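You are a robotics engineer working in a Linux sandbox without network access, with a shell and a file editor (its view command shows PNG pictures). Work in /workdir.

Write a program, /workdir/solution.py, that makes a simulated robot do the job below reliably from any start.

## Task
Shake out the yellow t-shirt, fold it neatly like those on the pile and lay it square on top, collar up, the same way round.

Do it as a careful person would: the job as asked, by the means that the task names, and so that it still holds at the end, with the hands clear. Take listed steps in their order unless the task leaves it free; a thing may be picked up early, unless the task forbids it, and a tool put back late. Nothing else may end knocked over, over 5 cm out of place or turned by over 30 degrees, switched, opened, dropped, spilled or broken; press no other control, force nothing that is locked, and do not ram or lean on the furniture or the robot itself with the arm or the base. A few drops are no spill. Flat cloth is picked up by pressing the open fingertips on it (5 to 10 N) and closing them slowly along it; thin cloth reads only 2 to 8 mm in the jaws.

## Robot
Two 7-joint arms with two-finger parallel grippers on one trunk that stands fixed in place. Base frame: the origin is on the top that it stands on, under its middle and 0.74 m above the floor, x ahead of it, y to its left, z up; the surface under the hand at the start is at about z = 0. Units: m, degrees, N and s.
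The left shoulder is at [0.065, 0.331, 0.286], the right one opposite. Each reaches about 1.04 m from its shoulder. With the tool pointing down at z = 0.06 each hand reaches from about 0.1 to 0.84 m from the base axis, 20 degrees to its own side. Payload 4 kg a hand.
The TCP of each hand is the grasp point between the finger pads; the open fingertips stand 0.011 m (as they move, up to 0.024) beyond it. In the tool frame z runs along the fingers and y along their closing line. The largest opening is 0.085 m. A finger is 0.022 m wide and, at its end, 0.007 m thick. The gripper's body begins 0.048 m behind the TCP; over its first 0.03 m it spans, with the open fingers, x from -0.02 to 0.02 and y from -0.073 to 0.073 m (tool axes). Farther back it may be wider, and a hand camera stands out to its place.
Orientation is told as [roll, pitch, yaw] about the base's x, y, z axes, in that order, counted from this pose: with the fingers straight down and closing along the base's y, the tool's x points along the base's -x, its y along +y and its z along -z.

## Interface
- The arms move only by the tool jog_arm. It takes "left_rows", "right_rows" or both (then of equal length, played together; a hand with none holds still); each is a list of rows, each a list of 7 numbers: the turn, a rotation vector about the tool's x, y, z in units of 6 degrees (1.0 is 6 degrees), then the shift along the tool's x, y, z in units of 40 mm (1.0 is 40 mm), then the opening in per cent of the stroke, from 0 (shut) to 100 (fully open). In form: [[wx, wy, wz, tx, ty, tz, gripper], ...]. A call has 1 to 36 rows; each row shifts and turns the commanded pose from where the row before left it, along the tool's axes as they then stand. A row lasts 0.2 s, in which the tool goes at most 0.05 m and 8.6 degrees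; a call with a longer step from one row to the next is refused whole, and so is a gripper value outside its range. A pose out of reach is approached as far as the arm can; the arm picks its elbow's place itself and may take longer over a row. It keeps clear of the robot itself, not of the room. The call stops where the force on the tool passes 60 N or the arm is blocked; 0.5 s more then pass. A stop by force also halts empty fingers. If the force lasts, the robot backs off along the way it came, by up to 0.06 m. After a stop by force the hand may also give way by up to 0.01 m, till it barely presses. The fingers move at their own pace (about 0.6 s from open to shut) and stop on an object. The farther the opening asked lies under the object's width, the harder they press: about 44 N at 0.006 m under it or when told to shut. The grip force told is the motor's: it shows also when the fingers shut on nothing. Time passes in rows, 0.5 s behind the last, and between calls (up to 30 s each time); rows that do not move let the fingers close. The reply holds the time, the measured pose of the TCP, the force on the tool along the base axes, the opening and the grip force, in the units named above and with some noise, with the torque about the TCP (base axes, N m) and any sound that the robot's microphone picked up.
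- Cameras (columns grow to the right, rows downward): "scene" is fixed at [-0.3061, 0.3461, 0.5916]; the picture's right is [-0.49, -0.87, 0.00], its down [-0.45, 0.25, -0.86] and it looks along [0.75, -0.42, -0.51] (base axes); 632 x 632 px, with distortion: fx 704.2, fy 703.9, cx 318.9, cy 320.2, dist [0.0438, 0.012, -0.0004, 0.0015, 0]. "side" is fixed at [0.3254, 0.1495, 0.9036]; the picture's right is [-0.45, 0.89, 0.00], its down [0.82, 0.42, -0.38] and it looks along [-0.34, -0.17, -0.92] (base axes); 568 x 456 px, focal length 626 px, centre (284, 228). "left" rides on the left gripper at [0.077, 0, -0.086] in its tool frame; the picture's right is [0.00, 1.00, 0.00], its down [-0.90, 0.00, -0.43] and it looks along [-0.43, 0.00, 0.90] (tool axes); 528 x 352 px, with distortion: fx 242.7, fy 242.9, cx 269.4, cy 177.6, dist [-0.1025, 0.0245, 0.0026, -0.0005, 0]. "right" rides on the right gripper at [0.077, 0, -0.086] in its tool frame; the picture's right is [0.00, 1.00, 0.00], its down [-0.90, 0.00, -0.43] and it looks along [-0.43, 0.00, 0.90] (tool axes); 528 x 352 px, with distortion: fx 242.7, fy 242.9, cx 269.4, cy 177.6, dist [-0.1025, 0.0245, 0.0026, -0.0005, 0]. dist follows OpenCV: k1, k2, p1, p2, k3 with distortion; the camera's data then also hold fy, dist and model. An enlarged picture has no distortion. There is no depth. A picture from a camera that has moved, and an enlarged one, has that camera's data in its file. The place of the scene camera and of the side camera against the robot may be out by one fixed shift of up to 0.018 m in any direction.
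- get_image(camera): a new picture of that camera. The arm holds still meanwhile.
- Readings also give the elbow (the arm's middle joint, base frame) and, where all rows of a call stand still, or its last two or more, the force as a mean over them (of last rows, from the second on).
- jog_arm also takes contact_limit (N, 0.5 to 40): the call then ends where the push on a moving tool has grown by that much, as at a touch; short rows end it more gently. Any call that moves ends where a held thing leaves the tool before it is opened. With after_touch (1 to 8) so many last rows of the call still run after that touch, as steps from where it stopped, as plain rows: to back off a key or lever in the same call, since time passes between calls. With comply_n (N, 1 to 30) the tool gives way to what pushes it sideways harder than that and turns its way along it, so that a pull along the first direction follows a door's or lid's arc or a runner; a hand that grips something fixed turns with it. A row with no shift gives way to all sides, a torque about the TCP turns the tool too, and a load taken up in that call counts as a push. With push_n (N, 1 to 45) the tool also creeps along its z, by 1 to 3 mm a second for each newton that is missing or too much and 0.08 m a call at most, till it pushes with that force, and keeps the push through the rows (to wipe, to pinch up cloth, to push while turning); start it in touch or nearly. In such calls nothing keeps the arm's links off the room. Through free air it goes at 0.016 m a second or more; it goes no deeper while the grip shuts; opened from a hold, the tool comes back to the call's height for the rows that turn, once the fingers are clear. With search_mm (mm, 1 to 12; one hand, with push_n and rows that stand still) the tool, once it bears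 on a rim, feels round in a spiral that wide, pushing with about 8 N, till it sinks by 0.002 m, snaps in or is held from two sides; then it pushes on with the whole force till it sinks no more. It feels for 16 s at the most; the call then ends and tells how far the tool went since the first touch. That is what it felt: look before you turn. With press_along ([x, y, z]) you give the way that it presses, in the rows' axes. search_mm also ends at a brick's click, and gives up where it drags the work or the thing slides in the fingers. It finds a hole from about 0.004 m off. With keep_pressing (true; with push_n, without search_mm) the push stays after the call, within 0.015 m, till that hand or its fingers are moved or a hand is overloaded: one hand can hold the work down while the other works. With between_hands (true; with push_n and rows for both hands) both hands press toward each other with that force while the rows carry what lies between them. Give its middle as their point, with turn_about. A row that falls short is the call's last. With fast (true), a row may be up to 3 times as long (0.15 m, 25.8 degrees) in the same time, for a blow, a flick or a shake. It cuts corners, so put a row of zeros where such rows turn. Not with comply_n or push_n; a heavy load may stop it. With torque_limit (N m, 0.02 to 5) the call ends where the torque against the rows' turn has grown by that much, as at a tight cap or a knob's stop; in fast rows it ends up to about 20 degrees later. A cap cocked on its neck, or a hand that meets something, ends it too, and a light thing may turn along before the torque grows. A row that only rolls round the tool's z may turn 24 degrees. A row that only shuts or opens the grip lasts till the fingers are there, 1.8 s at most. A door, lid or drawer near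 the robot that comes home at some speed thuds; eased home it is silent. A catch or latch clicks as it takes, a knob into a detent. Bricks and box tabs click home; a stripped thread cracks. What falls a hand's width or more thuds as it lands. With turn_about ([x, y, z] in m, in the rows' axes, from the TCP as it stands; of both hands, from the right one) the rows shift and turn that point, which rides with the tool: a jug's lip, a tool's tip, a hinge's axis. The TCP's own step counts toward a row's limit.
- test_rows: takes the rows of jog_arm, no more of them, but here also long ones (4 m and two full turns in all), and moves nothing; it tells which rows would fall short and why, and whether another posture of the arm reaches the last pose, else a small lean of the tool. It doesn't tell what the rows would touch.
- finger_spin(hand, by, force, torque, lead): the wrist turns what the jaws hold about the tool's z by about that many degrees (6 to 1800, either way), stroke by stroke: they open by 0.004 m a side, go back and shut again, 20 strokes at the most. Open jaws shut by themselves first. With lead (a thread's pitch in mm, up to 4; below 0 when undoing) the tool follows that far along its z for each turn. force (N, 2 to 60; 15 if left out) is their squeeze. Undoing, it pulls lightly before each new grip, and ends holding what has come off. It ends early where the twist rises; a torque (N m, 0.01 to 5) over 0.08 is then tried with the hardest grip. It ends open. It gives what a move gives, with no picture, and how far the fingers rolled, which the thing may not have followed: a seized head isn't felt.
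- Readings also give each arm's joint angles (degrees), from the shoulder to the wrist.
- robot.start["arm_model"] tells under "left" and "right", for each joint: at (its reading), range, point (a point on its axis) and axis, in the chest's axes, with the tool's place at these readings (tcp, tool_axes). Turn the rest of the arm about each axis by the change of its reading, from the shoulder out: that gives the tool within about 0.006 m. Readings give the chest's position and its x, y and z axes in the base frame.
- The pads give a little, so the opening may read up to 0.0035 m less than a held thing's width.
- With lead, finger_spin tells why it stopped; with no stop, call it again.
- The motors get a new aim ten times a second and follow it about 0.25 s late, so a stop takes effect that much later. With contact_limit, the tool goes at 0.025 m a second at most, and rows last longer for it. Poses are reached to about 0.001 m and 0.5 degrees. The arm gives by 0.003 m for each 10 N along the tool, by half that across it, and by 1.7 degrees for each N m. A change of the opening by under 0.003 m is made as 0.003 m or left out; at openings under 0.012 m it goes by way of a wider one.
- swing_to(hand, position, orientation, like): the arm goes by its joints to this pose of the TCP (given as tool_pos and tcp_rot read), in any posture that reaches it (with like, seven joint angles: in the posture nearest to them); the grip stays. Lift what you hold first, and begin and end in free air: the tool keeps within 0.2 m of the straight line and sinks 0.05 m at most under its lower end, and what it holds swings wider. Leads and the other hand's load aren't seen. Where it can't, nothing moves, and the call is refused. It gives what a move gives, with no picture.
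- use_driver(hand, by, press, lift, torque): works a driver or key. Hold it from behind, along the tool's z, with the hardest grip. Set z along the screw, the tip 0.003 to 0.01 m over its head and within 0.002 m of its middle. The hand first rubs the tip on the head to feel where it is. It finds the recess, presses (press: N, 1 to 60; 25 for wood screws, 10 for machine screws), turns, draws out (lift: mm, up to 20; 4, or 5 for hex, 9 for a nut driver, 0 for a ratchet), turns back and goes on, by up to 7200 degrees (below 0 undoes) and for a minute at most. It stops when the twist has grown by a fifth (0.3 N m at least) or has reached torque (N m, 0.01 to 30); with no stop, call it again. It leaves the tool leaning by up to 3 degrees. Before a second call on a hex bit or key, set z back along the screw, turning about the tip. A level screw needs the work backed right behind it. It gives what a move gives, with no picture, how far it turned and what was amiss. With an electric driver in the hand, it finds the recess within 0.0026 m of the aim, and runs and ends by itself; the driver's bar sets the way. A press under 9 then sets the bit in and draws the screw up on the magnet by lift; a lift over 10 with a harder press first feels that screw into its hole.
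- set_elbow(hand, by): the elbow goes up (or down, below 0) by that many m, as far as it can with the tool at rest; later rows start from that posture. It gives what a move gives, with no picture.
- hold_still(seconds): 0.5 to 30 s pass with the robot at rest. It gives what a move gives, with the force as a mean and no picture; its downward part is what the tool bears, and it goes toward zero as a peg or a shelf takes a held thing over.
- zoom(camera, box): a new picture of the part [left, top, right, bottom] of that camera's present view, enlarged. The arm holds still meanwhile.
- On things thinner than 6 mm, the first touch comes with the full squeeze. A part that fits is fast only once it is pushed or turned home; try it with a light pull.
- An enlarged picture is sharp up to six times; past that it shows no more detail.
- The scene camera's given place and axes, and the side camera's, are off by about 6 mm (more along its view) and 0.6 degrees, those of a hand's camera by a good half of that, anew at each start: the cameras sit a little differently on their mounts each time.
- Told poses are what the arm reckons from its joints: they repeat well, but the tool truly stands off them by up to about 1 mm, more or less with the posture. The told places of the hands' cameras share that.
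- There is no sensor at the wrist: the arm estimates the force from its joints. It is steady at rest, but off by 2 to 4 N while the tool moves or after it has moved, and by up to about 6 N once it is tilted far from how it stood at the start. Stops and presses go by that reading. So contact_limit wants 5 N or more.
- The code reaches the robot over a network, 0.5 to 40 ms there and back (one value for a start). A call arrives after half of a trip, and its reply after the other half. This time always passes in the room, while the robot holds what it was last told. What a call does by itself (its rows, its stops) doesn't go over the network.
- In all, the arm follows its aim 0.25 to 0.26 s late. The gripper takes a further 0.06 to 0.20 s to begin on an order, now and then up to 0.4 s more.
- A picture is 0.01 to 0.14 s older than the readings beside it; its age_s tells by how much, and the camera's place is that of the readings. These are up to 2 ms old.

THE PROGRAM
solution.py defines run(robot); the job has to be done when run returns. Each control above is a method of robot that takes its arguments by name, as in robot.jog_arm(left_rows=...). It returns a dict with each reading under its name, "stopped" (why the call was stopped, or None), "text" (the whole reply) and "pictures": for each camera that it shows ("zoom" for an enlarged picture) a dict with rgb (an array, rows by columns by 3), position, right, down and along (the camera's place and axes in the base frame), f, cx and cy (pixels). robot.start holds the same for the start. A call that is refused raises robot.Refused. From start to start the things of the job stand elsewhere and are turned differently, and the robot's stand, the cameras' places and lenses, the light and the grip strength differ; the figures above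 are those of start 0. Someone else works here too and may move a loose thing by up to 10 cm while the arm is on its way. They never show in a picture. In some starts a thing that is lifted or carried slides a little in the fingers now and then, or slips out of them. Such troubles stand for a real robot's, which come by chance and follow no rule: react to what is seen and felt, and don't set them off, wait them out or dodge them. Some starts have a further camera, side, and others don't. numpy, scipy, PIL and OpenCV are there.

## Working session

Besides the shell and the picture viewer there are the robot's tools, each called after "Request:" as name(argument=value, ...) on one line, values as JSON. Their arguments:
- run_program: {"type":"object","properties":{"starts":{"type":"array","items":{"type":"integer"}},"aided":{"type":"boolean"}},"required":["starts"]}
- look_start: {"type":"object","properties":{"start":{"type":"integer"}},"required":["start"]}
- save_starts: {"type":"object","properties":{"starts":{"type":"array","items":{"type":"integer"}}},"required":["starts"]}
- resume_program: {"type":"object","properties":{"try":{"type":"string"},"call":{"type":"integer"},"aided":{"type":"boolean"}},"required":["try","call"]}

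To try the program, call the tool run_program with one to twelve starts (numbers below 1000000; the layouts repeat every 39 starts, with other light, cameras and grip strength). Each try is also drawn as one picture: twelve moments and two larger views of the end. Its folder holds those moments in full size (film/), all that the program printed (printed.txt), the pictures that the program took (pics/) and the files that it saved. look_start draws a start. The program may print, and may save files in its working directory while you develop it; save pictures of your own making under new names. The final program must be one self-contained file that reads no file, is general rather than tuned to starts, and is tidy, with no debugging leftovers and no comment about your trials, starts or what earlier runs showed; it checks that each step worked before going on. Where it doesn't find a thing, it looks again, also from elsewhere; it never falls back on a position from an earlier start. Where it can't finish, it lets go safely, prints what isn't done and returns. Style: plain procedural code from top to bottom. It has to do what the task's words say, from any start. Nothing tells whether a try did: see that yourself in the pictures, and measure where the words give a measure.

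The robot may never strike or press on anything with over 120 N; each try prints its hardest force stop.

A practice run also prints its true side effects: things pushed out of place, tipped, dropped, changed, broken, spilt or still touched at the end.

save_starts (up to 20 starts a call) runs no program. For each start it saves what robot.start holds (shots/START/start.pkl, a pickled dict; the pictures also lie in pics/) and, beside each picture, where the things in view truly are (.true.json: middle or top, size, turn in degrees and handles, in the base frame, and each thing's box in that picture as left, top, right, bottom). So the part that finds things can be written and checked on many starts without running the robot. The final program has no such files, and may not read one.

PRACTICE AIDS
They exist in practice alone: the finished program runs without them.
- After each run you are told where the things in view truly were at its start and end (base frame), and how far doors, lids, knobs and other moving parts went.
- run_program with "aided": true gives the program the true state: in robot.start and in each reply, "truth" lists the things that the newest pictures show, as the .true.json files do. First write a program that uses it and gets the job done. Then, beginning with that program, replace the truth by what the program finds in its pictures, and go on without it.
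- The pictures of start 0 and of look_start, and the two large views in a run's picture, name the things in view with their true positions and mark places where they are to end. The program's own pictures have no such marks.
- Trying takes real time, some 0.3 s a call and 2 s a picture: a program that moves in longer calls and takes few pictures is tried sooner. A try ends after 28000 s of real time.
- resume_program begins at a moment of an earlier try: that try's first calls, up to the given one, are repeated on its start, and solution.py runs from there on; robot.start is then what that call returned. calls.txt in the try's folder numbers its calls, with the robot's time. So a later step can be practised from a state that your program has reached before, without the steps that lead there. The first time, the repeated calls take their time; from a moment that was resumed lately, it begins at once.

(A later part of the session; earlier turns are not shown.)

```bash
cd /workdir; ls; ls runs | tail -30; wc -l src/*.py; cat dev/wrap.py; cat dev/b3.py
```

```text
dev
old
pics
runs
shots
solution.py
src
start0
v
013_start10
013_start11
013_start16
013_start17
013_start2
013_start22
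013_start24
013_start30
013_start4
013_start5
013_start7
013_start8
014_start11
014_start24
014_start25
014_start26
014_start29
014_start4
015_start41
015_start43
015_start44
015_start46
015_start47
015_start50
015_start52
015_start55
015_start56
015_start61
015_start63
015_start69
   97 src/10_head.py
  354 src/20_arms.py
  150 src/30_see.py
  165 src/40_room.py
  155 src/50_shirt.py
  271 src/60_handle.py
  187 src/70_fold.py
 1379 total


# ================================================================ DEV ONLY
import os, pickle, time, traceback
np.set_printoptions(precision=3, suppress=True, linewidth=220)
START = int(os.getcwd().split("start")[-1])
LOG = open("log.txt", "w", buffering=1)
DEV = {"n": 0, "t0": time.time(), "calls": 0, "truth": {}, "zooms": [], "limit": 700}
def log(*a): print("%5.0f %4.0f #%d" % (state["reply"]["t"], time.time() - DEV["t0"], DEV["calls"]), *a, file=LOG)
_print = print
def print(*a, **k):
    if "file" in k: return _print(*a, **k)
    log("PRINT", *a); _print(*a)
def tee(): return DEV["truth"].get("yellow t-shirt")
class Spy:
    def __init__(s, r):
        s.r = r; s.start = r.start; s.Refused = r.Refused; s.seen(r.start)
    def seen(s, rep):
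        for t in rep.get("truth") or []: DEV["truth"][t["name"]] = t
    def __getattr__(s, name):
        def call(**k):
            if state["reply"]["t"] > DEV["limit"] or os.path.exists("/workdir/STOP"): raise SystemError("too long")
            try: rep = getattr(s.r, name)(**k)
            except s.Refused as e: log("REFUSED", name, e); raise
            DEV["calls"] += 1; s.seen(rep)
            if name == "set_elbow": log("set_elbow", k["hand"])
            if rep.get("stopped") and "contact_limit" not in k: log("STOPPED", name, rep["stopped"], [(rep.get(h + "_tool_pos"), rep.get(h + "_wrist_force")) for h in HANDS])
            elif "short" in rep.get("text", "") or "thud" in rep.get("text", ""): log("TEXT", name, " | ".join(l for l in rep["text"].split("\n") if not l.startswith(("left_", "right_", "chest", "t:", "truth")))[:500], hands_text(HANDS, rep))
            return rep
        return call
def hands_text(hs=HANDS, r=None):
    if r: return " ".join("%s%s q%s" % (h[0], r.get(h + "_tool_pos"), r.get(h + "_joint angles")) for h in hs)
    r = state["reply"]
    return " ".join("%s%s F%s w%.1f/%.0f e%.2f" % (h[0], where(h)[[0, 1, 2, 5]], r[h + "_wrist_force"], 1000 * r[h + "_grip_width"], r[h + "_grip_force"], length(arm_balls(h, where(h))[3] - r[h + "_elbow"])) for h in hs)
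def after(name, f):
    g = globals()[name]
    def w(*a, **k):
        out = g(*a, **k); f(out, *a, **k); return out
    globals()[name] = w
def before(name, f):
    g = globals()[name]
    def w(*a, **k):
        f(*a, **k); return g(*a, **k)
    globals()[name] = w
def slim(ps): return [dict(p, open=np.uint8(np.minimum(p["open"], 255))) for p in ps]
def save_view(view, *a):
    DEV["n"] += 1; t = tee()
    keep = {k: state.get(k) for k in ("pile", "laid", "holds", "misses", "expected", "flat places", "opening", "model", "dice")}
    pickle.dump(dict(pictures=slim(view["pictures"]), middle=view["places"].mean((0, 1)), height=view["height"], truth=dict(DEV["truth"]), tag=DEV.get("tag"), call=DEV["calls"],
                     room={k: np.float32(state[k]) for k in ("edge", "wall", "free", "unseen")}, pile=state["pile"], keep=keep), open("view%02d.pkl" % DEV["n"], "wb"))
    log("VIEW", DEV["n"], DEV.get("tag"), len(view["pictures"]), "area %.3f" % (view["mask"].sum() * CELL ** 2), t and (np.array(t["own_corners"])[:, :2].tolist(), t["neck"], t["lies_open"], t["top_z"]))
    DEV["tag"] = "again"
after("look_at_shirt", save_view)
def tagger(name):
    def f(out, *a, **k): DEV["tag"] = name; log("DONE", name)
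    after(name, f)
for _n in ("lay_in_line", "lay_by_tips", "lay_by_hem", "fold_side", "fold_hem", "stack", "stroke_sleeve"): tagger(_n)
after("pinch", lambda out, paths, *a, **k: log("pinched", hands_text(paths)))
after("stretch", lambda out: log("stretched %.3f" % out, hands_text()))
after("find_pile", lambda out, *a: log("pile", state["pile"], {k: v for k, v in (DEV["truth"].get("folded red t-shirt") or {}).items() if k in ("centre", "yaw")}))
after("feel_pile", lambda out: log("felt", state["pile"]["height"]))
after("collar_mark", lambda out, *a: log("mark %.3f" % out))
after("sleeve_reach", lambda out, *a: log("reach", out))
after("chest_print", lambda out, *a: log("print", out))
after("swing", lambda out, h, p: state["reply"]["t"] > 45 and log("swing", h))
after("fit_shape", lambda out, v, f, l: log("fit", np.round(l, 3).tolist(), out[0], "%.3f" % out[1]))
after("sides_of", lambda out, v, f: log("sides", out.ravel(), "size", out[1] - out[0]))
after("find_hem", lambda out, v, h: log("hem", out and (out[0].ravel(), "%.3f" % length(out[0][0] - out[0][1]))))
after("has_moved", lambda out, *a: out and log("HAS MOVED"))
before("within_reach", lambda paths: log("plan", pose_costs(paths).round(2)))
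before("check_hold", lambda hands, *a: all(holds(h, *a) for h in hands) or log("NOT HELD", hands_text(hands)))
before("release", lambda hands, *a, **k: log("release", hands_text(hands)))
before("let_go", lambda: log("let go", hands_text()))
_move = move
def move(*steps, **k):
    _move(*steps, **k)
    if len(steps) == 9: log("closed", hands_text(steps[0]))
def restore(path):
    d = pickle.load(open(path, "rb")); state.update(d["room"]); state.update(d["keep"]); state["unseen"] = state["unseen"] > 0
    for p in d["pictures"]: p["open"] = np.float32(p["open"])
    places = grid([*d["middle"], 0], 0.45, CELL); colours, _, outline, mask = shirt_patch(d["pictures"], places, d["height"], 7)
    return {"pictures": d["pictures"], "places": places, "colours": colours, "mask": mask, "height": d["height"], "outline": places[outline[:, 1], outline[:, 0]], "depth": depth_inside(mask, CELL), "area": mask.sum() * CELL ** 2}
_run = run
def run(robot):
    state["reply"] = robot.start
    try: (globals().get("dev_run") or _run)(Spy(robot))
    except BaseException as e:
        log("CRASH", traceback.format_exc()); _print("CRASH", repr(e))
    log("TRUTH", tee()); log("END")
#           bite  slope drop  sweep spread   rake: opening height turn
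VAR = {2: (0.045, 12, 0.022, 0.03, 0.004, 40, 0.004, 0), 4: (0.045, 12, 0.022, 0.0, 0.004, 0, 0.004, 90), 8: (0.035, 12, 0.022, 0.02, 0.008, 40, 0.002, 0),
       11: (0.045, 20, 0.03, 0.03, 0.004, 0, 0.002, 90), 13: (0.055, 12, 0.03, 0.04, 0.008, 40, 0.006, 0), 22: (0.035, 20, 0.016, 0.015, 0.004, 60, 0.003, 0),
       24: (0.045, 12, 0.03, 0.04, 0.008, 0, 0.003, 0), 5: (0.04, 9, 0.022, 0.02, 0.0, 25, 0.003, 0), 16: (0.045, 16, 0.022, 0.03, 0.004, 0, 0.006, 90),
       17: (0.04, 6, 0.026, 0.03, 0.006, 40, 0.003, 0), 7: (0.045, 12, 0.016, 0.01, 0.006, 25, 0.001, 0), 30: (0.04, 12, 0.026, 0.02, 0.006, 40, 0.004, 0)}
if START % 39 in VAR:
    PARCEL_BITE, PARCEL_SLOPE, PARCEL_DROP, PARCEL_SWEEP, PARCEL_SPREAD, RAKE_OPENING, RAKE_HEIGHT, RAKE_TURN = VAR[START % 39]
DEV["limit"] = 720
_check_stack = check_stack
def check_stack():
    try: _check_stack()
    except Trouble as e: log("CHECK", e)
    state["robot"].get_image(camera="scene")
def shots(*cams):
    for c in cams: state["robot"].get_image(camera=c)
    log("SHOTS", cams)
before("release", lambda hands, *a, **k: where("left")[2] > 0.05 and len(hands) == 2 and shots("scene", "left", "right"))
after("pinch", lambda out, paths, opening, *a, **k: opening > 60 and shots("left", "right"))
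```

```bash
cd /workdir; cat src/10_head.py src/20_arms.py
```

```text
"""Shake out the yellow t-shirt, fold it like those on the pile and lay it on top.

The shirt is hung up by its far ends and laid down again until its hem shows. Held by the hem it is
shaken and laid on its front. Then both sides and the lower half are folded onto its back, and the
parcel is turned over as it is carried onto the pile. Every step starts from a new look.

A pose is seven numbers: the place of the fingertips (x, y, z), a tilt toward x and y on top of the
lean that the arm needs there, the yaw (degrees) and the opening (per cent). A path is an array of
poses. A cost tells in metres how far a path or a place falls short of the room that it needs.
"""
from itertools import chain, product

import cv2
import numpy as np
from scipy.ndimage import map_coordinates
from scipy.spatial.transform import Rotation

HANDS = ("left", "right")
SIDE = {"left": 1, "right": -1}
OTHER = {"left": "right", "right": "left"}
FOOT = {"left": np.array([0.06, 0.33]), "right": np.array([0.06, -0.33])}
SHOULDER_Z, UPPER_ARM, FOREARM, HAND_LENGTH = 0.286, 0.421, 0.314, 0.334
STROKE = 0.085
TIME_LIMIT = 2400  # seconds after which nothing new is begun
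TOOL_DOWN = np.diag([-1.0, 1.0, -1.0])
POST = (([-0.03, 0, 0.0], [-0.03, 0, 0.08], 0.052), ([0.03, 0, 0.1], [-0.12, 0, 0.1], 0.04),
        ([-0.035, 0, 0.1], [-0.15, 0, 0.85], 0.025))  # the trunk's post: ends and radius of its parts

state = {}  # the robot, its last reply and what is known of the room


class Trouble(Exception):
    """A step did not work as it should."""


# ---------------------------------------------------------------- geometry

def unit(degrees):
    angle = np.radians(degrees)
    return np.stack([np.cos(angle), np.sin(angle)], -1)


def bearing(vector):
    return np.degrees(np.arctan2(vector[..., 1], vector[..., 0]))


def wrapped(degrees):
    return (degrees + 180) % 360 - 180


def length(vector):
    return np.sqrt(np.einsum("...i,...i", vector, vector))


def direction(vector):
    return vector / np.maximum(length(vector), 1e-9)[..., None]


def leftward(vector):
    return np.stack([-vector[..., 1], vector[..., 0]], -1)


def over(value):
    return np.maximum(value, 0.0)


def joined(plane, height):
    return np.concatenate([plane, np.broadcast_to(height, plane.shape[:-1])[..., None]], -1)


def gap_to_line(point, start, end):
    """Distance from a point to the stretch between start and end."""
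    line = np.subtract(end, start)
    share = np.clip(np.sum((point - start) * line, -1) / np.maximum(np.sum(line * line, -1), 1e-9), 0, 1)
    return length(start + share[..., None] * line - point)


def placed(frame, points):
    """Table places of points given as (ahead, left) in a frame (x, y, bearing), or in many frames."""
    ahead, points = unit(frame[..., 2])[..., None, :], np.asarray(points)
    return frame[..., None, :2] + points[..., :1] * ahead + points[..., 1:] * leftward(ahead)


def local(frame, places):
    ahead = unit(frame[2])
    return (places - frame[:2]) @ np.array([ahead, leftward(ahead)]).T


def lattice(*steps):
    return np.stack(np.meshgrid(*steps, indexing="ij"), -1).reshape(-1, len(steps))


def resampled(path, at):
    """A path's poses at these, also fractional, places in it."""
    return np.stack([np.interp(at, np.arange(len(path)), column) for column in path.T], -1)


# ---------------------------------------------------------------- what the arms can do

def bends(out, up):
    """Shoulder and elbow angles that put the wrist this far out from the shoulder and above it."""
    span = np.clip(np.hypot(out, up), 0.15, UPPER_ARM + FOREARM - 0.001)
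    shoulder = np.arctan2(out, up) - np.arccos((UPPER_ARM ** 2 + span ** 2 - FOREARM ** 2) / (2 * UPPER_ARM * span))
    elbow = np.arccos((span ** 2 - UPPER_ARM ** 2 - FOREARM ** 2) / (2 * UPPER_ARM * FOREARM))
    return np.degrees(shoulder), np.degrees(elbow)


def limits(span, bend):
    """Cost of this span from shoulder to wrist and this bend of the wrist."""
    return over(span - 0.724) + over(0.26 - span) + 0.004 * over(bend - 108)


def posture(reach, height, lean):
    """Shoulder, elbow and wrist angles of an arm in one upright plane, and the cost of its joint limits."""
    out = reach - HAND_LENGTH * np.sin(np.radians(lean))
    up = height + HAND_LENGTH * np.cos(np.radians(lean)) - SHOULDER_Z
    shoulder, elbow = bends(out, up)
    wrist = 180 - lean - shoulder - elbow
    return shoulder, elbow, wrist, limits(np.hypot(out, up), wrist)


def lean_table():
    """The least outward lean of the tool for each centimetre of reach and height."""
    leans = np.arange(-50.0, 90.0)
    cost = posture(np.arange(130)[:, None, None] / 100, np.arange(90)[:, None] / 100, leans)[3]
    return leans[np.argmin(cost + 1e-4 * np.abs(leans), -1)]


LEAN_TABLE = lean_table()
HAND_BALLS = np.array([[0.25, 0, 0, 0.048], [0.19, 0.05, 0, 0.045], [0.11, 0.06, 0, 0.035], [0.18, 0, 0.02, 0.048],
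                       [0.18, 0, -0.02, 0.048], [0.1, 0, 0.03, 0.04], [0.1, 0, -0.03, 0.04],
                       [0.02, 0, 0, 0.025]])  # behind the fingertips, toward the camera, along the jaws; radius
BALL_RADII = np.r_[0.05, 0.05, 0.05, 0.055, 0.047, 0.047, 0.05, HAND_BALLS[:, 3]]
WANDER = np.r_[0.01, 0.015, 0.025, 0.035, 0.025, 0.015, 0.01, np.zeros(8)]  # more room, as the arm picks its elbow's place


def lean_of(hand, path):
    """The tool's whole lean toward x and y."""
    out = path[..., :2] - FOOT[hand]
    cells = np.reshape([length(out), path[..., 2]], (2, -1)) * 100
    lean = map_coordinates(LEAN_TABLE, cells, order=1, mode="nearest").reshape(path.shape[:-1])
    return lean[..., None] * direction(out) + path[..., 3:5]


def twist_of(hand, path):
    """How far the yaw lies from the middle of the last joint's range."""
    return path[..., 5] - bearing(path[..., :2] - FOOT[hand]) - 180 * SIDE[hand]


def along_jaws(path, lean):
    """The part of a lean that would lift one finger off the table, for the poses that touch it."""
    jaws = unit(path[..., 5] + 90)
    return np.sum(lean * jaws, -1, keepdims=True) * jaws * (path[..., 2:3] < 0.01)


def levelled(hand, path):
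    """The path with the arm's own lean taken out of the slope between the fingertips."""
    return path - np.insert(np.zeros(path.shape[:-1] + (5,)), [3, 3], along_jaws(path, lean_of(hand, path) - path[..., 3:5]), -1)


def tool_axes(hand, path):
    tip = Rotation.from_rotvec(joined(-leftward(lean_of(hand, path)), 0.0), degrees=True)
    return (tip * Rotation.from_rotvec(path[:, 5:6] * [0, 0, 1], degrees=True)).as_matrix() @ TOOL_DOWN


def fingertips(opening):
    """How far the fingertips stand beyond the TCP."""
    return np.interp(opening, [0, 20, 40, 60, 80, 100], [0.024, 0.025, 0.024, 0.021, 0.017, 0.011])


def poses(places, height, jaws, opening=0.0, slope=0.0):
    """Poses over these places with the jaws closing along this bearing and the fingers tilted toward it by slope."""
    tilt = np.asarray(slope)[..., None] * unit(jaws)
    return np.stack(np.broadcast_arrays(places[..., 0], places[..., 1], height, tilt[..., 0], tilt[..., 1], jaws - 90.0, opening), -1)


def polar_poses(hand, azimuth, reach, height, twist, opening=0.0):
    places = FOOT[hand] + np.asarray(reach)[..., None] * unit(azimuth)
    return poses(places, height, azimuth + 180 * SIDE[hand] + twist + 90, opening)


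def arm_balls(hand, path):
    """Middles of balls that fill the arm, from the shoulder to the fingertips, cameras included."""
    tip, lean = path[..., :3], np.radians(lean_of(hand, path))
    back = joined(-direction(lean) * np.sin(length(lean))[..., None], np.cos(length(lean)))
    shoulder, wrist = joined(FOOT[hand], SHOULDER_Z), tip + HAND_LENGTH * back
    out = wrist[..., :2] - FOOT[hand]
    angle = np.radians(bends(length(out), wrist[..., 2] - SHOULDER_Z)[0])
    upper = UPPER_ARM * joined(direction(out) * np.sin(angle)[..., None], np.cos(angle))
    fore, camera, jaws = wrist - shoulder - upper, joined(-unit(path[..., 5]), 0.0), joined(unit(path[..., 5] + 90), 0.0)
    return np.stack([shoulder + upper * share for share in (0, 0.33, 0.67, 1)]
                    + [wrist - fore * share for share in (0.67, 0.33, 0)]
                    + [tip + back * ball[0] + camera * ball[1] + jaws * ball[2] for ball in HAND_BALLS], -2)


def tight(gap):
    """Cost of passing something with this little room."""
    return 5 * over(0.025 - gap) + 0.1 * over(0.09 - gap)


def strain(hand, path):
    """Cost of each pose of one arm: joint limits, walls, the table's edges, the pile, the post and the arms' feet."""
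    balls, twist = arm_balls(hand, path), np.abs(twist_of(hand, path))
    shoulder, elbow, wrist, tip = (balls[..., n, :] for n in (0, 3, 6, -1))
    bend = np.degrees(np.arccos(np.clip(np.sum(direction(wrist - elbow) * direction(tip - wrist), -1), -1, 1)))
    cost = 8 * limits(length(wrist - shoulder), bend) + 0.004 * over(twist - 150) + 1e-5 * twist
    cost += 0.004 * over(np.abs(bearing(wrist - shoulder)) - 168)
    cost += 0.0005 * length(lean_of(hand, path)) * (path[..., 2] < 0.01)
    room = np.concatenate([read_map("wall", balls[..., 2:7, :2]), read_map("edge", balls[..., 7:, :2])], -1)
    cost += tight((room - (BALL_RADII + WANDER)[2:]).min(-1))
    if "pile" in state:
        pile = state["pile"]
        cost += 5 * over(0.055 - beyond_box(pile["frame"], pile["size"], path[..., :2])) * (path[..., 2] < pile["height"])
    feet = tuple((joined(FOOT[arm], 0.0), joined(FOOT[arm], 0.33), 0.05 if arm == hand else 0.07) for arm in HANDS)
    gaps = [gap_to_line(balls[..., 4:, :], start, end) - radius - BALL_RADII[4:] for start, end, radius in POST + feet]
    return cost + tight(np.min(gaps, (0, -1)))


def clash(left, right):
    """Cost of each pair of poses for the arms coming near each other."""
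    gaps = length(arm_balls("left", left)[..., None, :] - arm_balls("right", right)[..., None, :, :])
    radii = BALL_RADII + WANDER
    return tight((gaps - radii[:, None] - radii).min((-1, -2)))


def turnings(paths):
    """For many paths of one or both hands, each way of turning the jaws, and what its poses cost if well tilted."""
    choices = {hand: [] for hand in paths}
    for (hand, path), more in product(paths.items(), (0, 1)):
        halves = np.floor(twist_of(hand, path).mean(-1) / 180)[:, None, None] + more
        way = levelled(hand, path) - halves * [0, 0, 0, 0, 0, 180, 0]
        tilted = np.array([way] * 3)
        tilted[..., 3:5] += np.multiply.outer([0, -9, 9], unit(way[..., 5]))
        choices[hand].append((way, tilted, strain(hand, tilted) + np.reshape([0, 0.003, 0.003], (3, 1, 1))))
    for choice in product(*choices.values()):
        ways, tilted, costs = zip(*choice)
        cost = costs[0] if len(paths) == 1 else (costs[0][:, None] + costs[1] + clash(tilted[0][:, None], tilted[1])).min(0)
        yield dict(zip(paths, ways)), cost.min(0)


def pose_costs(paths):
    cost = sum(strain(hand, path) for hand, path in paths.items())
    return cost + clash(paths["left"], paths["right"]) if len(paths) == 2 else cost


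def eased(paths):
    """The paths with the tools tilted, pose by pose, wherever that gives the arms more room."""
    first, paths, nudges = paths, dict(paths), lattice([0, -3, 3], [0, -3, 3])[:, None]
    for hand in list(paths) * 12:
        tried, tilts = np.array([paths[hand]] * 9), np.pad(paths[hand][:, 3:5], ((1, 1), (0, 0)), "edge")
        tried[..., 3:5] += nudges - along_jaws(paths[hand], nudges)
        change = length(tried[..., 3:5] - tilts[2:]) ** 2 + length(tried[..., 3:5] - tilts[:-2]) ** 2
        cost = pose_costs({**paths, hand: tried}) + 3e-4 * length(tried - first[hand]) + 1e-5 * change
        paths[hand] = tried[cost.argmin(0), np.arange(tried.shape[1])]
    return paths


def share_out(paths):
    """Ways to give one or two paths to the hands."""
    if len(paths) == 1:
        return [{hand: paths[0]} for hand in HANDS]
    return [dict(zip(HANDS, order)) for order in (paths, paths[::-1])]


def job_cost(paths):
    """For many pairs of paths, what the hardest pose costs at the least."""
    return np.min([cost.max(-1) for way in share_out(paths) for _, cost in turnings(way)], 0)


def easiest(ways, extra=0.0):
    """The number and the paths of the best among ways, each of which has many paths for its hands."""
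    def whole(cost):
        return cost.sum(-1) + 4 * cost.max(-1)

    plans = []
    for paths, cost in chain(*map(turnings, ways)):
        totals, extras = np.broadcast_arrays(whole(cost) + extra, extra)
        number = totals.argmin()
        plans.append((totals[number], extras[number], number, {hand: path[number] for hand, path in paths.items()}))
    plans = [(more, number, eased(paths)) for _, more, number, paths in sorted(plans, key=lambda plan: plan[0])[:4]]
    return min(plans, key=lambda plan: plan[0] + whole(pose_costs(plan[2])))[1:]


# ---------------------------------------------------------------- moving

def command(name, **arguments):
    """Give the robot an order and keep its reply; only a touch that was asked for may stop it."""
    try:
        state["reply"] = getattr(state["robot"], name)(**arguments)
    except state["robot"].Refused as refusal:
        raise Trouble(f"the robot refused: {refusal}")
    if state["reply"]["stopped"] and "contact_limit" not in arguments:
        raise Trouble(f"the arm was stopped: {state['reply']['stopped']}")


def tool_now(hand):
    reply = state["reply"]
    axes = Rotation.from_euler("xyz", reply[hand + "_tcp_rot"], degrees=True).as_matrix() @ TOOL_DOWN
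    return np.array(reply[hand + "_tool_pos"]), axes


def where(hand):
    """The pose that a hand has now."""
    place, axes = tool_now(hand)
    pose = np.r_[place + fingertips(state["opening"][hand]) * axes[:, 2], 0, 0, 0, state["opening"][hand]]
    lean = direction(axes[:2, 2]) * np.degrees(np.arccos(np.clip(-axes[2, 2], -1, 1)))
    upright = Rotation.from_rotvec(joined(leftward(lean), 0.0), degrees=True).as_matrix() @ axes
    pose[3:6] = *(lean - lean_of(hand, pose)), bearing(-upright[:2, 0])
    pose[5] -= 360 * np.round((twist_of(hand, pose) + SIDE[hand] * state["reply"][hand + "_joint angles"][6]) / 360)
    return pose


def changed(pose, shift=(0.0, 0.0), height=None, opening=None):
    pose = np.array(pose)
    pose[..., :2] += shift
    pose[..., 2] = pose[..., 2] if height is None else height
    pose[..., 6] = pose[..., 6] if opening is None else opening
    return pose


def in_rows(paths, pace, turn):
    """Poses along the hands' paths that lie one row apart."""
    fine = {hand: resampled(path, np.linspace(0, len(path) - 1, 121)) for hand, path in paths.items()}
    effort = np.full(120, 1e-9)
    for hand, path in fine.items():
        axes = Rotation.from_matrix(tool_axes(hand, path))
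        turned = np.degrees((axes[:-1].inv() * axes[1:]).magnitude())
        effort = np.max([effort, length(np.diff(path[:, :3], axis=0)) / pace, turned / turn], 0)
    spent = np.r_[0, effort.cumsum()]
    at = np.interp(np.linspace(0, spent[-1], int(np.ceil(spent[-1])) + 1)[1:], spent, np.arange(121))
    return {hand: resampled(path, at) for hand, path in fine.items()}


def move(*steps, pace=0.045, **options):
    """Take the hands through the steps, each of which holds a pose or a path for each moving hand."""
    paths = {hand: where(hand)[None] for hand in steps[0]}
    for step in steps:
        legs = {hand: np.vstack([paths[hand][-1], step[hand]]) for hand in paths}
        for hand, leg in in_rows(legs, pace, 24 if options.get("fast") else 8).items():
            paths[hand] = np.vstack([paths[hand], leg])
    rows = {}
    for hand, path in paths.items():
        axes = tool_axes(hand, path)
        places = path[:, :3] - fingertips(path[:, 6:]) * axes[:, :, 2]
        before = Rotation.from_matrix(axes[:-1]).inv()
        turns = (before * Rotation.from_matrix(axes[1:])).as_rotvec(degrees=True) / 6
        rows[hand] = np.c_[turns, before.apply(np.diff(places, axis=0)) / 0.04, np.clip(path[1:, 6], 0, 100)]
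    count = len(path) - 1
    for part in np.array_split(np.arange(count), 1 if options else (count + 17) // 18):
        state["opening"].update({hand: rows[hand][part[-1], 6] for hand in rows})
        command("jog_arm", **{hand + "_rows": rows[hand][part].tolist() for hand in rows}, **options)
        for hand, path in {} if options else paths.items():
            keep_on_course(hand, path[part[-1] + 1])


def keep_on_course(hand, goal):
    """Check that a hand has got to its goal; in free air, set right an arm that has twisted or fallen short."""
    angles = np.abs(wrapped(np.array(state["reply"][hand + "_joint angles"])))
    if goal[2] > ground(goal[:2]) + 0.09 and (max(angles[2], angles[4] / 3) > 15 or length(where(hand)[:3] - goal[:3]) > 0.01):
        try:
            swing(hand, goal)
        except Trouble:
            if state["reply"]["stopped"]:
                raise
    if length(where(hand)[:3] - goal[:3]) > 0.03:
        raise Trouble(f"the {hand} hand did not get to its place")


def swing(hand, pose):
    """Go to a pose by the joints, so that the arm ends in its plain, upright posture."""
    axes, out = tool_axes(hand, pose[None])[0], pose[:2] - FOOT[hand]
    shoulder, elbow, wrist, _ = posture(length(out), pose[2], lean_of(hand, pose) @ direction(out))
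    angles = [-SIDE[hand] * bearing(out), shoulder, 0, elbow, 0, wrist, -SIDE[hand] * twist_of(hand, pose)]
    command("swing_to", hand=hand, position=(pose[:3] - fingertips(state["opening"][hand]) * axes[:, 2]).tolist(),
            orientation=Rotation.from_matrix(axes @ TOOL_DOWN).as_euler("xyz", degrees=True).tolist(),
            like=[float(angle) for angle in angles])


def arcs(hand, start, goal, clear):
    """Ways round the arm's foot from pose to pose, more or less drawn in and above the height clear."""
    ends, share = np.array([start, goal]), np.linspace(0, 1, 21)
    out = ends[:, :2] - FOOT[hand]
    azimuth, reach, twist = (np.interp(share, [0, 1], part) for part in (bearing(out), length(out), twist_of(hand, ends)))
    ways, middle = [], np.minimum(4 * np.minimum(share, 1 - share), 1)
    for pull, rise in ((0, 0), (0.08, 0), (0.2, 0), (0.5, 0.45)):
        way = resampled(ends, share)
        drawn = np.maximum(reach - pull * middle, np.minimum(reach, 0.16 if rise else 0.22))
        way[:, [0, 1, 5]] = polar_poses(hand, azimuth, drawn, 0.0, twist)[:, [0, 1, 5]]
        way[:, 2] = np.maximum(way[:, 2], np.maximum(clear, rise * middle))
        ways.append((way, 0.02 * pull))
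    return ways


def route(starts, goals, clear):
    """The cost and the paths of the best way for both hands, going together or one after the other."""
    steps = np.arange(41)
    timings = ((steps / 2, steps / 2, 0.0), (steps, steps - 20, 0.003), (steps - 20, steps, 0.003))
    lefts, rights, costs = [], [], []
    for (left, left_cost), (right, right_cost), (left_at, right_at, delay) in product(
            *(arcs(hand, starts[hand], goals[hand], clear) for hand in HANDS), timings):
        lefts.append(resampled(left, left_at))
        rights.append(resampled(right, right_at))
        costs.append(left_cost + right_cost + delay)
    lefts, rights = np.array(lefts), np.array(rights)
    along = strain("left", lefts) + strain("right", rights) + clash(lefts, rights)
    costs = costs + along.max(-1) - along[:, [0, -1]].max(-1)
    best = costs.argmin()
    return costs[best], {"left": np.vstack([lefts[best], goals["left"]]), "right": np.vstack([rights[best], goals["right"]])}


def rests(hand, twist, opening):
    """Poses all round an arm's foot at which it may wait."""
    azimuth, reach, height = lattice(np.arange(-165, 166, 15), [0.2, 0.3, 0.42], [0.25, 0.33, 0.42]).T
    return polar_poses(hand, azimuth, reach, height, np.clip(twist, -140, 140), opening)


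def drawn_in(hand, pose, clear):
    """A pose near the arm's foot, with the twist and the opening of the one given."""
    waits = rests(hand, twist_of(hand, pose), pose[6])
    return waits[np.argmin(strain(hand, waits) + 0.3 * length(waits[:, :2] - FOOT[hand] - [0.1, 0]) + over(clear - waits[:, 2]))]


def travel(goals, clear):
    """Take both hands to their goals through free air, if need be by way of a place where both are drawn in."""
    starts = {hand: where(hand) for hand in HANDS}
    cost, paths = route(starts, goals, clear)
    plans = [(cost, [paths])]
    for ends in (starts, goals) if cost > 0.04 else ():
        drawn = {hand: drawn_in(hand, changed(ends[hand], opening=goals[hand][6]), clear) for hand in HANDS}
        costs, legs = zip(route(starts, drawn, clear), route(drawn, goals, clear))
        plans.append((sum(costs) + over(pose_costs(drawn) - max(pose_costs(starts), pose_costs(goals))), legs))
    for paths in min(plans, key=lambda plan: plan[0])[1]:
        move({hand: path[0] for hand, path in paths.items()}, paths)


def out_of_the_way(hand, path):
    """Where a hand best waits while the other one follows a path."""
    now = where(hand)
    waits = np.vstack([rests(hand, twist_of(hand, now), now[6]), changed(now, height=max(now[2], 0.25))])
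    pair = {hand: waits[:, None], OTHER[hand]: path[None]}
    near = over(0.3 - length(waits[:, None, :2] - path[:, :2]).min(-1))
    cost = strain(hand, waits) + clash(pair["left"], pair["right"]).max(-1) + 0.2 * near
    return waits[np.argmin(cost + 0.02 * length(waits[:, :3] - now[:3]))]


def go_to(paths, clear=0.13):
    """Take the hands to where their paths begin; a hand without one makes room."""
    goals = {hand: paths[hand][0] if hand in paths else out_of_the_way(hand, paths[OTHER[hand]]) for hand in HANDS}
    travel(goals, clear)
```

```bash
cd /workdir; cat src/60_handle.py
```

```text
# ---------------------------------------------------------------- taking and leaving cloth

BITE, SWEEP, DRAG = 0.03, 0.035, 0.08  # grip inside an edge; stroke on letting go; how far laid cloth is drawn taut
EDGE_SLOPE = 4.0  # at an edge the fingers point into the cloth, so that the outer one scrapes along the table
ONE_LAYER, TWO_LAYERS = 0.0008, 0.0019  # the least that the jaws read on them


def holds(hand, least=ONE_LAYER):
    return state["opening"][hand] == 0 and state["reply"][hand + "_grip_width"] > least


def check_hold(hands):
    if not all(holds(hand) for hand in hands):
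        raise Trouble("the cloth is not in the fingers")


def within_reach(paths):
    fine = {hand: resampled(path, np.linspace(0, len(path) - 1, 3 * len(path) - 2)) for hand, path in paths.items()}
    if pose_costs(fine).max() > 0.2:
        raise Trouble("the arms have no room for the next step")
    return paths


def pinch(paths, opening, least=ONE_LAYER, outward=(0.0, 0.0), view=None):
    """Pinch the cloth where the paths begin. With outward, the inner finger stays and the outer one sweeps in."""
    def stage(above, gap):
        half, stages = gap / 200 * STROKE, {}
        for hand, (pose, *_) in paths.items():
            dip = np.abs(unit(pose[5] + np.array([90, 0])) @ np.radians(lean_of(hand, pose))) @ [0.7 * half, 0.008]
            stages[hand] = changed(pose, np.multiply(outward, half), pose[2] + above + dip, gap)
        return stages

    go_to({hand: np.vstack([stage(0.12, opening)[hand], path]) for hand, path in paths.items()})
    if view is not None and has_moved(view, next(iter(paths))):
        raise Trouble("the shirt has been moved")
    closing = [stage(-0.001 + 0.0002 * (n % 2), gap) for n, gap in enumerate(np.linspace(opening, 0, 6)[1:])]
    move(stage(0.008, opening), stage(-0.001, opening), stage(-0.0012, opening), *closing, stage(-0.0005, 0))
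    if not all(holds(hand, least) for hand in paths):
        state["misses"] += 1
        move(*[stage(0.002, gap) for gap in np.linspace(0, opening, 4)[1:]], stage(0.003, opening), stage(0.12, opening))
        raise Trouble("the fingers did not get hold of the cloth")
    state["misses"] = 0


def release(hands, onward, opening=50.0):
    """Open while going on a little, so that the inner finger strokes the held edge flat, and rise."""
    now = {hand: where(hand) for hand in hands}
    move(*[{hand: changed(now[hand], share * np.array(onward), opening=gap) for hand in hands}
           for share, gap in ((0.05, opening / 2), (0.25, opening), (0.5, opening), (0.75, opening), (1, opening))],
         {hand: changed(now[hand], onward, now[hand][2] + 0.1, opening) for hand in hands})


def shake(hands, stroke):
    now = {hand: where(hand) for hand in hands}
    move(*[{hand: now[hand] + np.r_[np.multiply(stroke, way), 0, 0, 0, 0] for hand in hands} for way in (1, -1, 1, -1, 0, 0, 0)],
         pace=0.14, fast=True)
    check_hold(hands)


def open_up(hand):
    now = where(hand)
    move(*[{hand: changed(now, height=now[2] + 0.002 * n, opening=60)} for n in range(1, 5)],
         {hand: changed(now, height=max(now[2] + 0.01, 0.18), opening=60)})


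def let_go():
    """Put down whatever is still held, in a line or else where it hangs, and take the hands up."""
    for attempt in range(4):
        aloft = [hand for hand in HANDS if holds(hand) and where(hand)[2] > 0.16][:1]
        try:
            for hand in HANDS:
                if hand not in aloft or attempt == 3:
                    open_up(hand)
            if aloft and attempt < 2:
                lay_in_line(aloft[0])
            elif aloft and attempt == 2:
                move({aloft[0]: changed(where(aloft[0]), height=0.15)})
                open_up(aloft[0])
            return
        except Trouble as trouble:
            print("while letting go:", trouble)


# ---------------------------------------------------------------- spreading the shirt out

RAKE_OPENING, RAKE_HEIGHT, RAKE_TURN = 40.0, 0.004, 0.0


def free_frames(footprint, most, least=200):
    """Frames in which a footprint has the most room on the table, and what each costs."""
    spots = ROOM[::2, ::2].reshape(-1, 2)
    spots = spots[(clutter(spots[:, None]) == 0) & (length(spots - [0.2, 0]) < 0.6)]
    frames = joined(spots[:, None].repeat(36, 1), np.arange(-180.0, 180.0, 10.0)).reshape(-1, 3)
    cost = clutter(placed(frames, footprint))
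    good = np.flatnonzero(cost <= np.sort(cost)[:least][-1] + 0.02)
    good = state["dice"].permutation(good)[:most]
    return frames[good], cost[good]


def grip_cost(frames, points, turn=0.0):
    """Cost of pinching the cloth at one or two points of each frame, with the jaws turned this far from its bearing."""
    return job_cost([poses(placed(frames, [point]), 0.0, frames[:, 2:] + turn) for point in points])


def lay_in_line(hand):
    """Hang the shirt from one hand, shake it and lay it down in a line, so that its lowest tip lies clear."""
    frames, cost = free_frames(lattice(np.arange(-0.04, 0.56, 0.07), [-0.08, 0, 0.08]), 900)
    ahead, heights = np.array([[0.55, 0.62], [0.64, 0.6], [0.58, 0.5], [0.45, 0.375], [0.32, 0.25], [0.16, 0.135], [0, 0.025], [-SWEEP, 0.025]]).T
    paths = poses(placed(frames, np.c_[ahead, 0 * ahead]), heights, frames[:, 2:])
    number, paths = easiest([{hand: paths}], 2 * cost + 5 * grip_cost(frames, [[0, 0], [0.55, 0]], 90))
    frame, path = frames[number], within_reach(paths)[hand]
    move({hand: changed(where(hand), height=max(where(hand)[2], 0.25))})
    go_to({hand: path}, 0.35)
    shake([hand], (0, 0, 0.05))
    state["holds"].append("tip")
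    state["laid"], state["expected"] = frame, placed(frame, lattice(np.arange(-0.05, 0.56, 0.04), np.linspace(-0.1, 0.1, 5)))
    move({hand: path[1:-1]})
    release([hand], -SWEEP * unit(frame[2]))


def take_tip(view):
    """Pinch the end of the shirt that hung lowest when it was last held; tell with which hand."""
    outline = view["outline"]
    away = local(state["laid"], outline)[:, 0] if state["holds"] else length(outline - outline.mean(0))
    numbers = np.arange(away.argmax() % 12, len(away), 12)
    grips = [tip_grip(view, tip) for tip in outline[numbers]]
    paths = np.array([[poses(place, ground(place), jaws + turn)] for place, jaws in grips for turn in (0, -30, 30)])
    paths = within_reach(easiest(share_out([paths]), 4 * (np.array([0, 0.01, 0.01]) - away[numbers, None]).ravel())[1])
    pinch(paths, 50)
    return next(iter(paths))


def across_of(vector):
    """Bearing from the right hand to the left one, counted so that the arms don't cross between two of them."""
    return (bearing(vector) + 90) % 360 - 90


def laying(frames, left, right, side, gap, hang, slope=0.0):
    """Paths that lift two grips, pass the place for shaking and lay the shirt down in each of the frames.

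    The left hand ends on this side of the frames, the hands this far apart; the shirt hangs down this far.
    """
    middle, before, apart = (left[0] + right[0]) / 2, across_of(left[0] - right[0]), length(left[0] - right[0])
    ahead = np.array([hang / 2, hang + DRAG, hang + DRAG - 0.04, hang - 0.08, hang / 2, hang / 4, 0, -SWEEP])
    heights = np.array([0, 0.14, 0.34, hang + 0.1, hang + 0.04, hang - 0.04, hang - 0.08, hang / 2, hang / 4, 0.012, 0.012])
    lay, share = placed(frames, np.c_[ahead + BITE, 0 * ahead]), np.r_[0, 0, 0.5, np.ones(8)]
    middles = np.concatenate([middle + share[:3, None] * (lay[:, :1] - middle), lay], 1)
    turn = share * (across_of(unit(frames[:, 2:] + 90 * side)) - before)
    halves = unit(before + turn) * np.r_[apart, [min(apart, gap) - 0.025] * 2, [gap] * 8][:, None] / 2
    return {hand: poses(middles + SIDE[hand] * halves, heights + np.r_[[ground(place)] * 2, np.zeros(9)], jaws + turn, 0.0, slope * (1 - share))
            for hand, (place, jaws) in zip(HANDS, (left, right))}


def spaced(paths, gap):
    """The paths of both hands, this far apart."""
    across = (paths["left"] - paths["right"])[:, :2]
    return {hand: changed(path, SIDE[hand] * (gap * direction(across) - across) / 2) for hand, path in paths.items()}


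def stretch():
    """Draw the hands apart until the cloth is taut; tell how far apart they may then be."""
    across = direction((where("left") - where("right"))[:2])
    move({hand: changed(where(hand), SIDE[hand] * 0.09 * across) for hand in HANDS}, contact_limit=5)
    check_hold(HANDS)
    return length((where("left") - where("right"))[:2]) - 0.012


def shake_and_lay(paths, frame, hang):
    """Lift what the hands hold, stretch it, shake it out and lay it down in the frame."""
    slack, planned = length(paths["left"][2:4, :2] - paths["right"][2:4, :2])
    state["laid"], state["expected"] = frame, placed(frame, lattice(np.arange(-0.02, hang + 0.07, 0.04), np.linspace(-0.27, 0.27, 13)))
    move({hand: path[1:4] for hand, path in spaced(paths, slack).items()})
    paths = eased(spaced({hand: path[3:] for hand, path in paths.items()}, min(stretch(), planned + 0.05)))
    move({hand: path[0] for hand, path in paths.items()})
    shake(HANDS, np.r_[0.04 * unit(frame[2]), 0.02])
    move({hand: path[1:-1] for hand, path in paths.items()})
    check_hold(HANDS)
    release(HANDS, -SWEEP * unit(frame[2]))


def lay_by_tips(view, tips, hang=0.38):
    """Shake the shirt out by two points of its outline and lay it down where the next grips can be reached."""
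    grips = [tip_grip(view, tip) for tip in tips]
    gap = min(length(grips[0][0] - grips[1][0]) + 0.05, 0.52)
    footprint = np.vstack([lattice([0, 0.1], np.linspace(-gap / 2, gap / 2, 7)), lattice([0.2, 0.3, hang], [-0.15, 0, 0.15])])
    frames, cost = free_frames(footprint, 600)
    cost = 0.3 * cost + 2 * grip_cost(frames, [[0.35, 0.16], [0.35, -0.16]])
    cost += sum(0.5 * grip_cost(frames, [[0, side * gap / 2], [0.3, -side * 0.1]], 90) for side in (1, -1))
    frames, cost = frames[np.argsort(cost)[:250]], 3 * np.sort(cost)[:250]
    ways = [laying(frames, *order, side, gap, hang) for order in (grips, grips[::-1]) for side in (1, -1)]
    number, paths = easiest(ways, cost)
    pinch(within_reach(paths), 50)
    state["holds"].append("tips")
    shake_and_lay(paths, frames[number], hang)


def lay_by_hem(view, corners, hem):
    """Shake the shirt out by the corners of its hem and lay it the other side up, where it can be folded."""
    deeper = 0.006 * (state["misses"] % 3)
    grips = [(placed(np.r_[corner, hem[2]], [[BITE + deeper, -side * (0.02 + deeper)]])[0], hem[2])
             for corner, side in zip(corners, (1, -1))]
    frames, cost = state["flat places"]
    ways = [laying(frames, *grips[::order], -order, 0.3, LENGTH - BITE, EDGE_SLOPE) for order in (1, -1)]
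    number, paths = easiest(ways, cost)
    pinch(within_reach(paths), 50, TWO_LAYERS, -unit(hem[2]), view)
    state["holds"].append("hem")
    shake_and_lay(paths, frames[number], LENGTH - BITE)


def stroke_sleeve(frame, side, reach):
    """Stroke outward over a sleeve that reaches only this far, as its end lies folded back."""
    start, ends = 2 * reach - SLEEVE_END[1] - 0.03, np.array([0.28, 0.26, 0.24, 0.22])
    places = [placed(frame, np.repeat([[0.375, side * start], [0.35, side * end]], 2, 0)) for end in ends]
    paths = poses(np.array(places), np.array([0.1, RAKE_HEIGHT, RAKE_HEIGHT, 0.1]), frame[2] + RAKE_TURN, RAKE_OPENING)
    paths = within_reach(easiest(share_out([paths]), -5 * ends)[1])
    go_to(paths, 0.1)
    move({hand: path[1:] for hand, path in paths.items()}, pace=0.03)


def lies_flat(view, hem):
    """The shirt's frame if its body lies flat, else None."""
    frame, misfit = fit_shape(view, hem, FLAT)
    return frame if misfit < min(0.011 + 0.001 * state["holds"].count("hem"), 0.02) else None


def lay_anew(view, hem, is_flat, failures):
    """Take the shirt by the best hold that its outline offers, shake it and lay it down."""
    done = state["holds"]
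    bunched = done[-1:] == ["tip"] and done[-3:] != ["tip"] * 3 and length(np.subtract(*far_ends(view))) < 0.46
    doubled = done[-1:] != ["tip"] and view["area"] < 0.075
    stuck = hem is None and done[-3:] == ["tips"] * 3 or not is_flat and "tip" not in done[-8:]
    if len(done) < 2 or failures > 2 or bunched or doubled or stuck:
        lay_in_line(take_tip(view))
    elif hem is None:
        lay_by_tips(view, far_ends(view) if done[-1] == "tip" else fresh_edge(view))
    elif failures == 2:
        lay_by_tips(view, hem[0], LENGTH - BITE)
    elif is_flat or done[-2:] != ["hem"] * 2:
        lay_by_hem(view, *hem)
    else:
        lay_by_tips(view, sleeve_ends(view, hem[1]))


def spread_out():
    """Hang and lay the shirt until it has been shaken and lies flat on its front; give its view and frame."""
    done, failures, strokes = state["holds"], 0, 0
    while state["reply"]["t"] < TIME_LIMIT and failures < 8:
        try:
            view, hem = look_at_shirt(state["expected"]), None
            if done and done[-1] != "tip" and view["area"] > 0.115:
                hem = find_hem(view, state["laid"][:2] if done[-1] == "hem" else None)
            frame = None if hem is None else lies_flat(view, hem[1])
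            reach = None if frame is None else sleeve_reach(view, frame)
            wanted = 0.24 if done.count("hem") < 3 else HALF_WIDTH + 0.015
            if frame is not None and reach.min() < 0.24 and strokes < 2:
                strokes += 1
                for side, out in zip((1, -1), reach):
                    if out < 0.24:
                        stroke_sleeve(frame, side, out)
            elif frame is not None and reach.min() >= wanted and chest_print(view) is None:
                return view, frame
            else:
                lay_anew(view, hem, frame is not None, failures)
                failures, strokes = 0, 0
        except Trouble as trouble:
            print("trying again:", trouble)
            failures += 1
            let_go()
    raise Trouble("the shirt could not be spread out")
```

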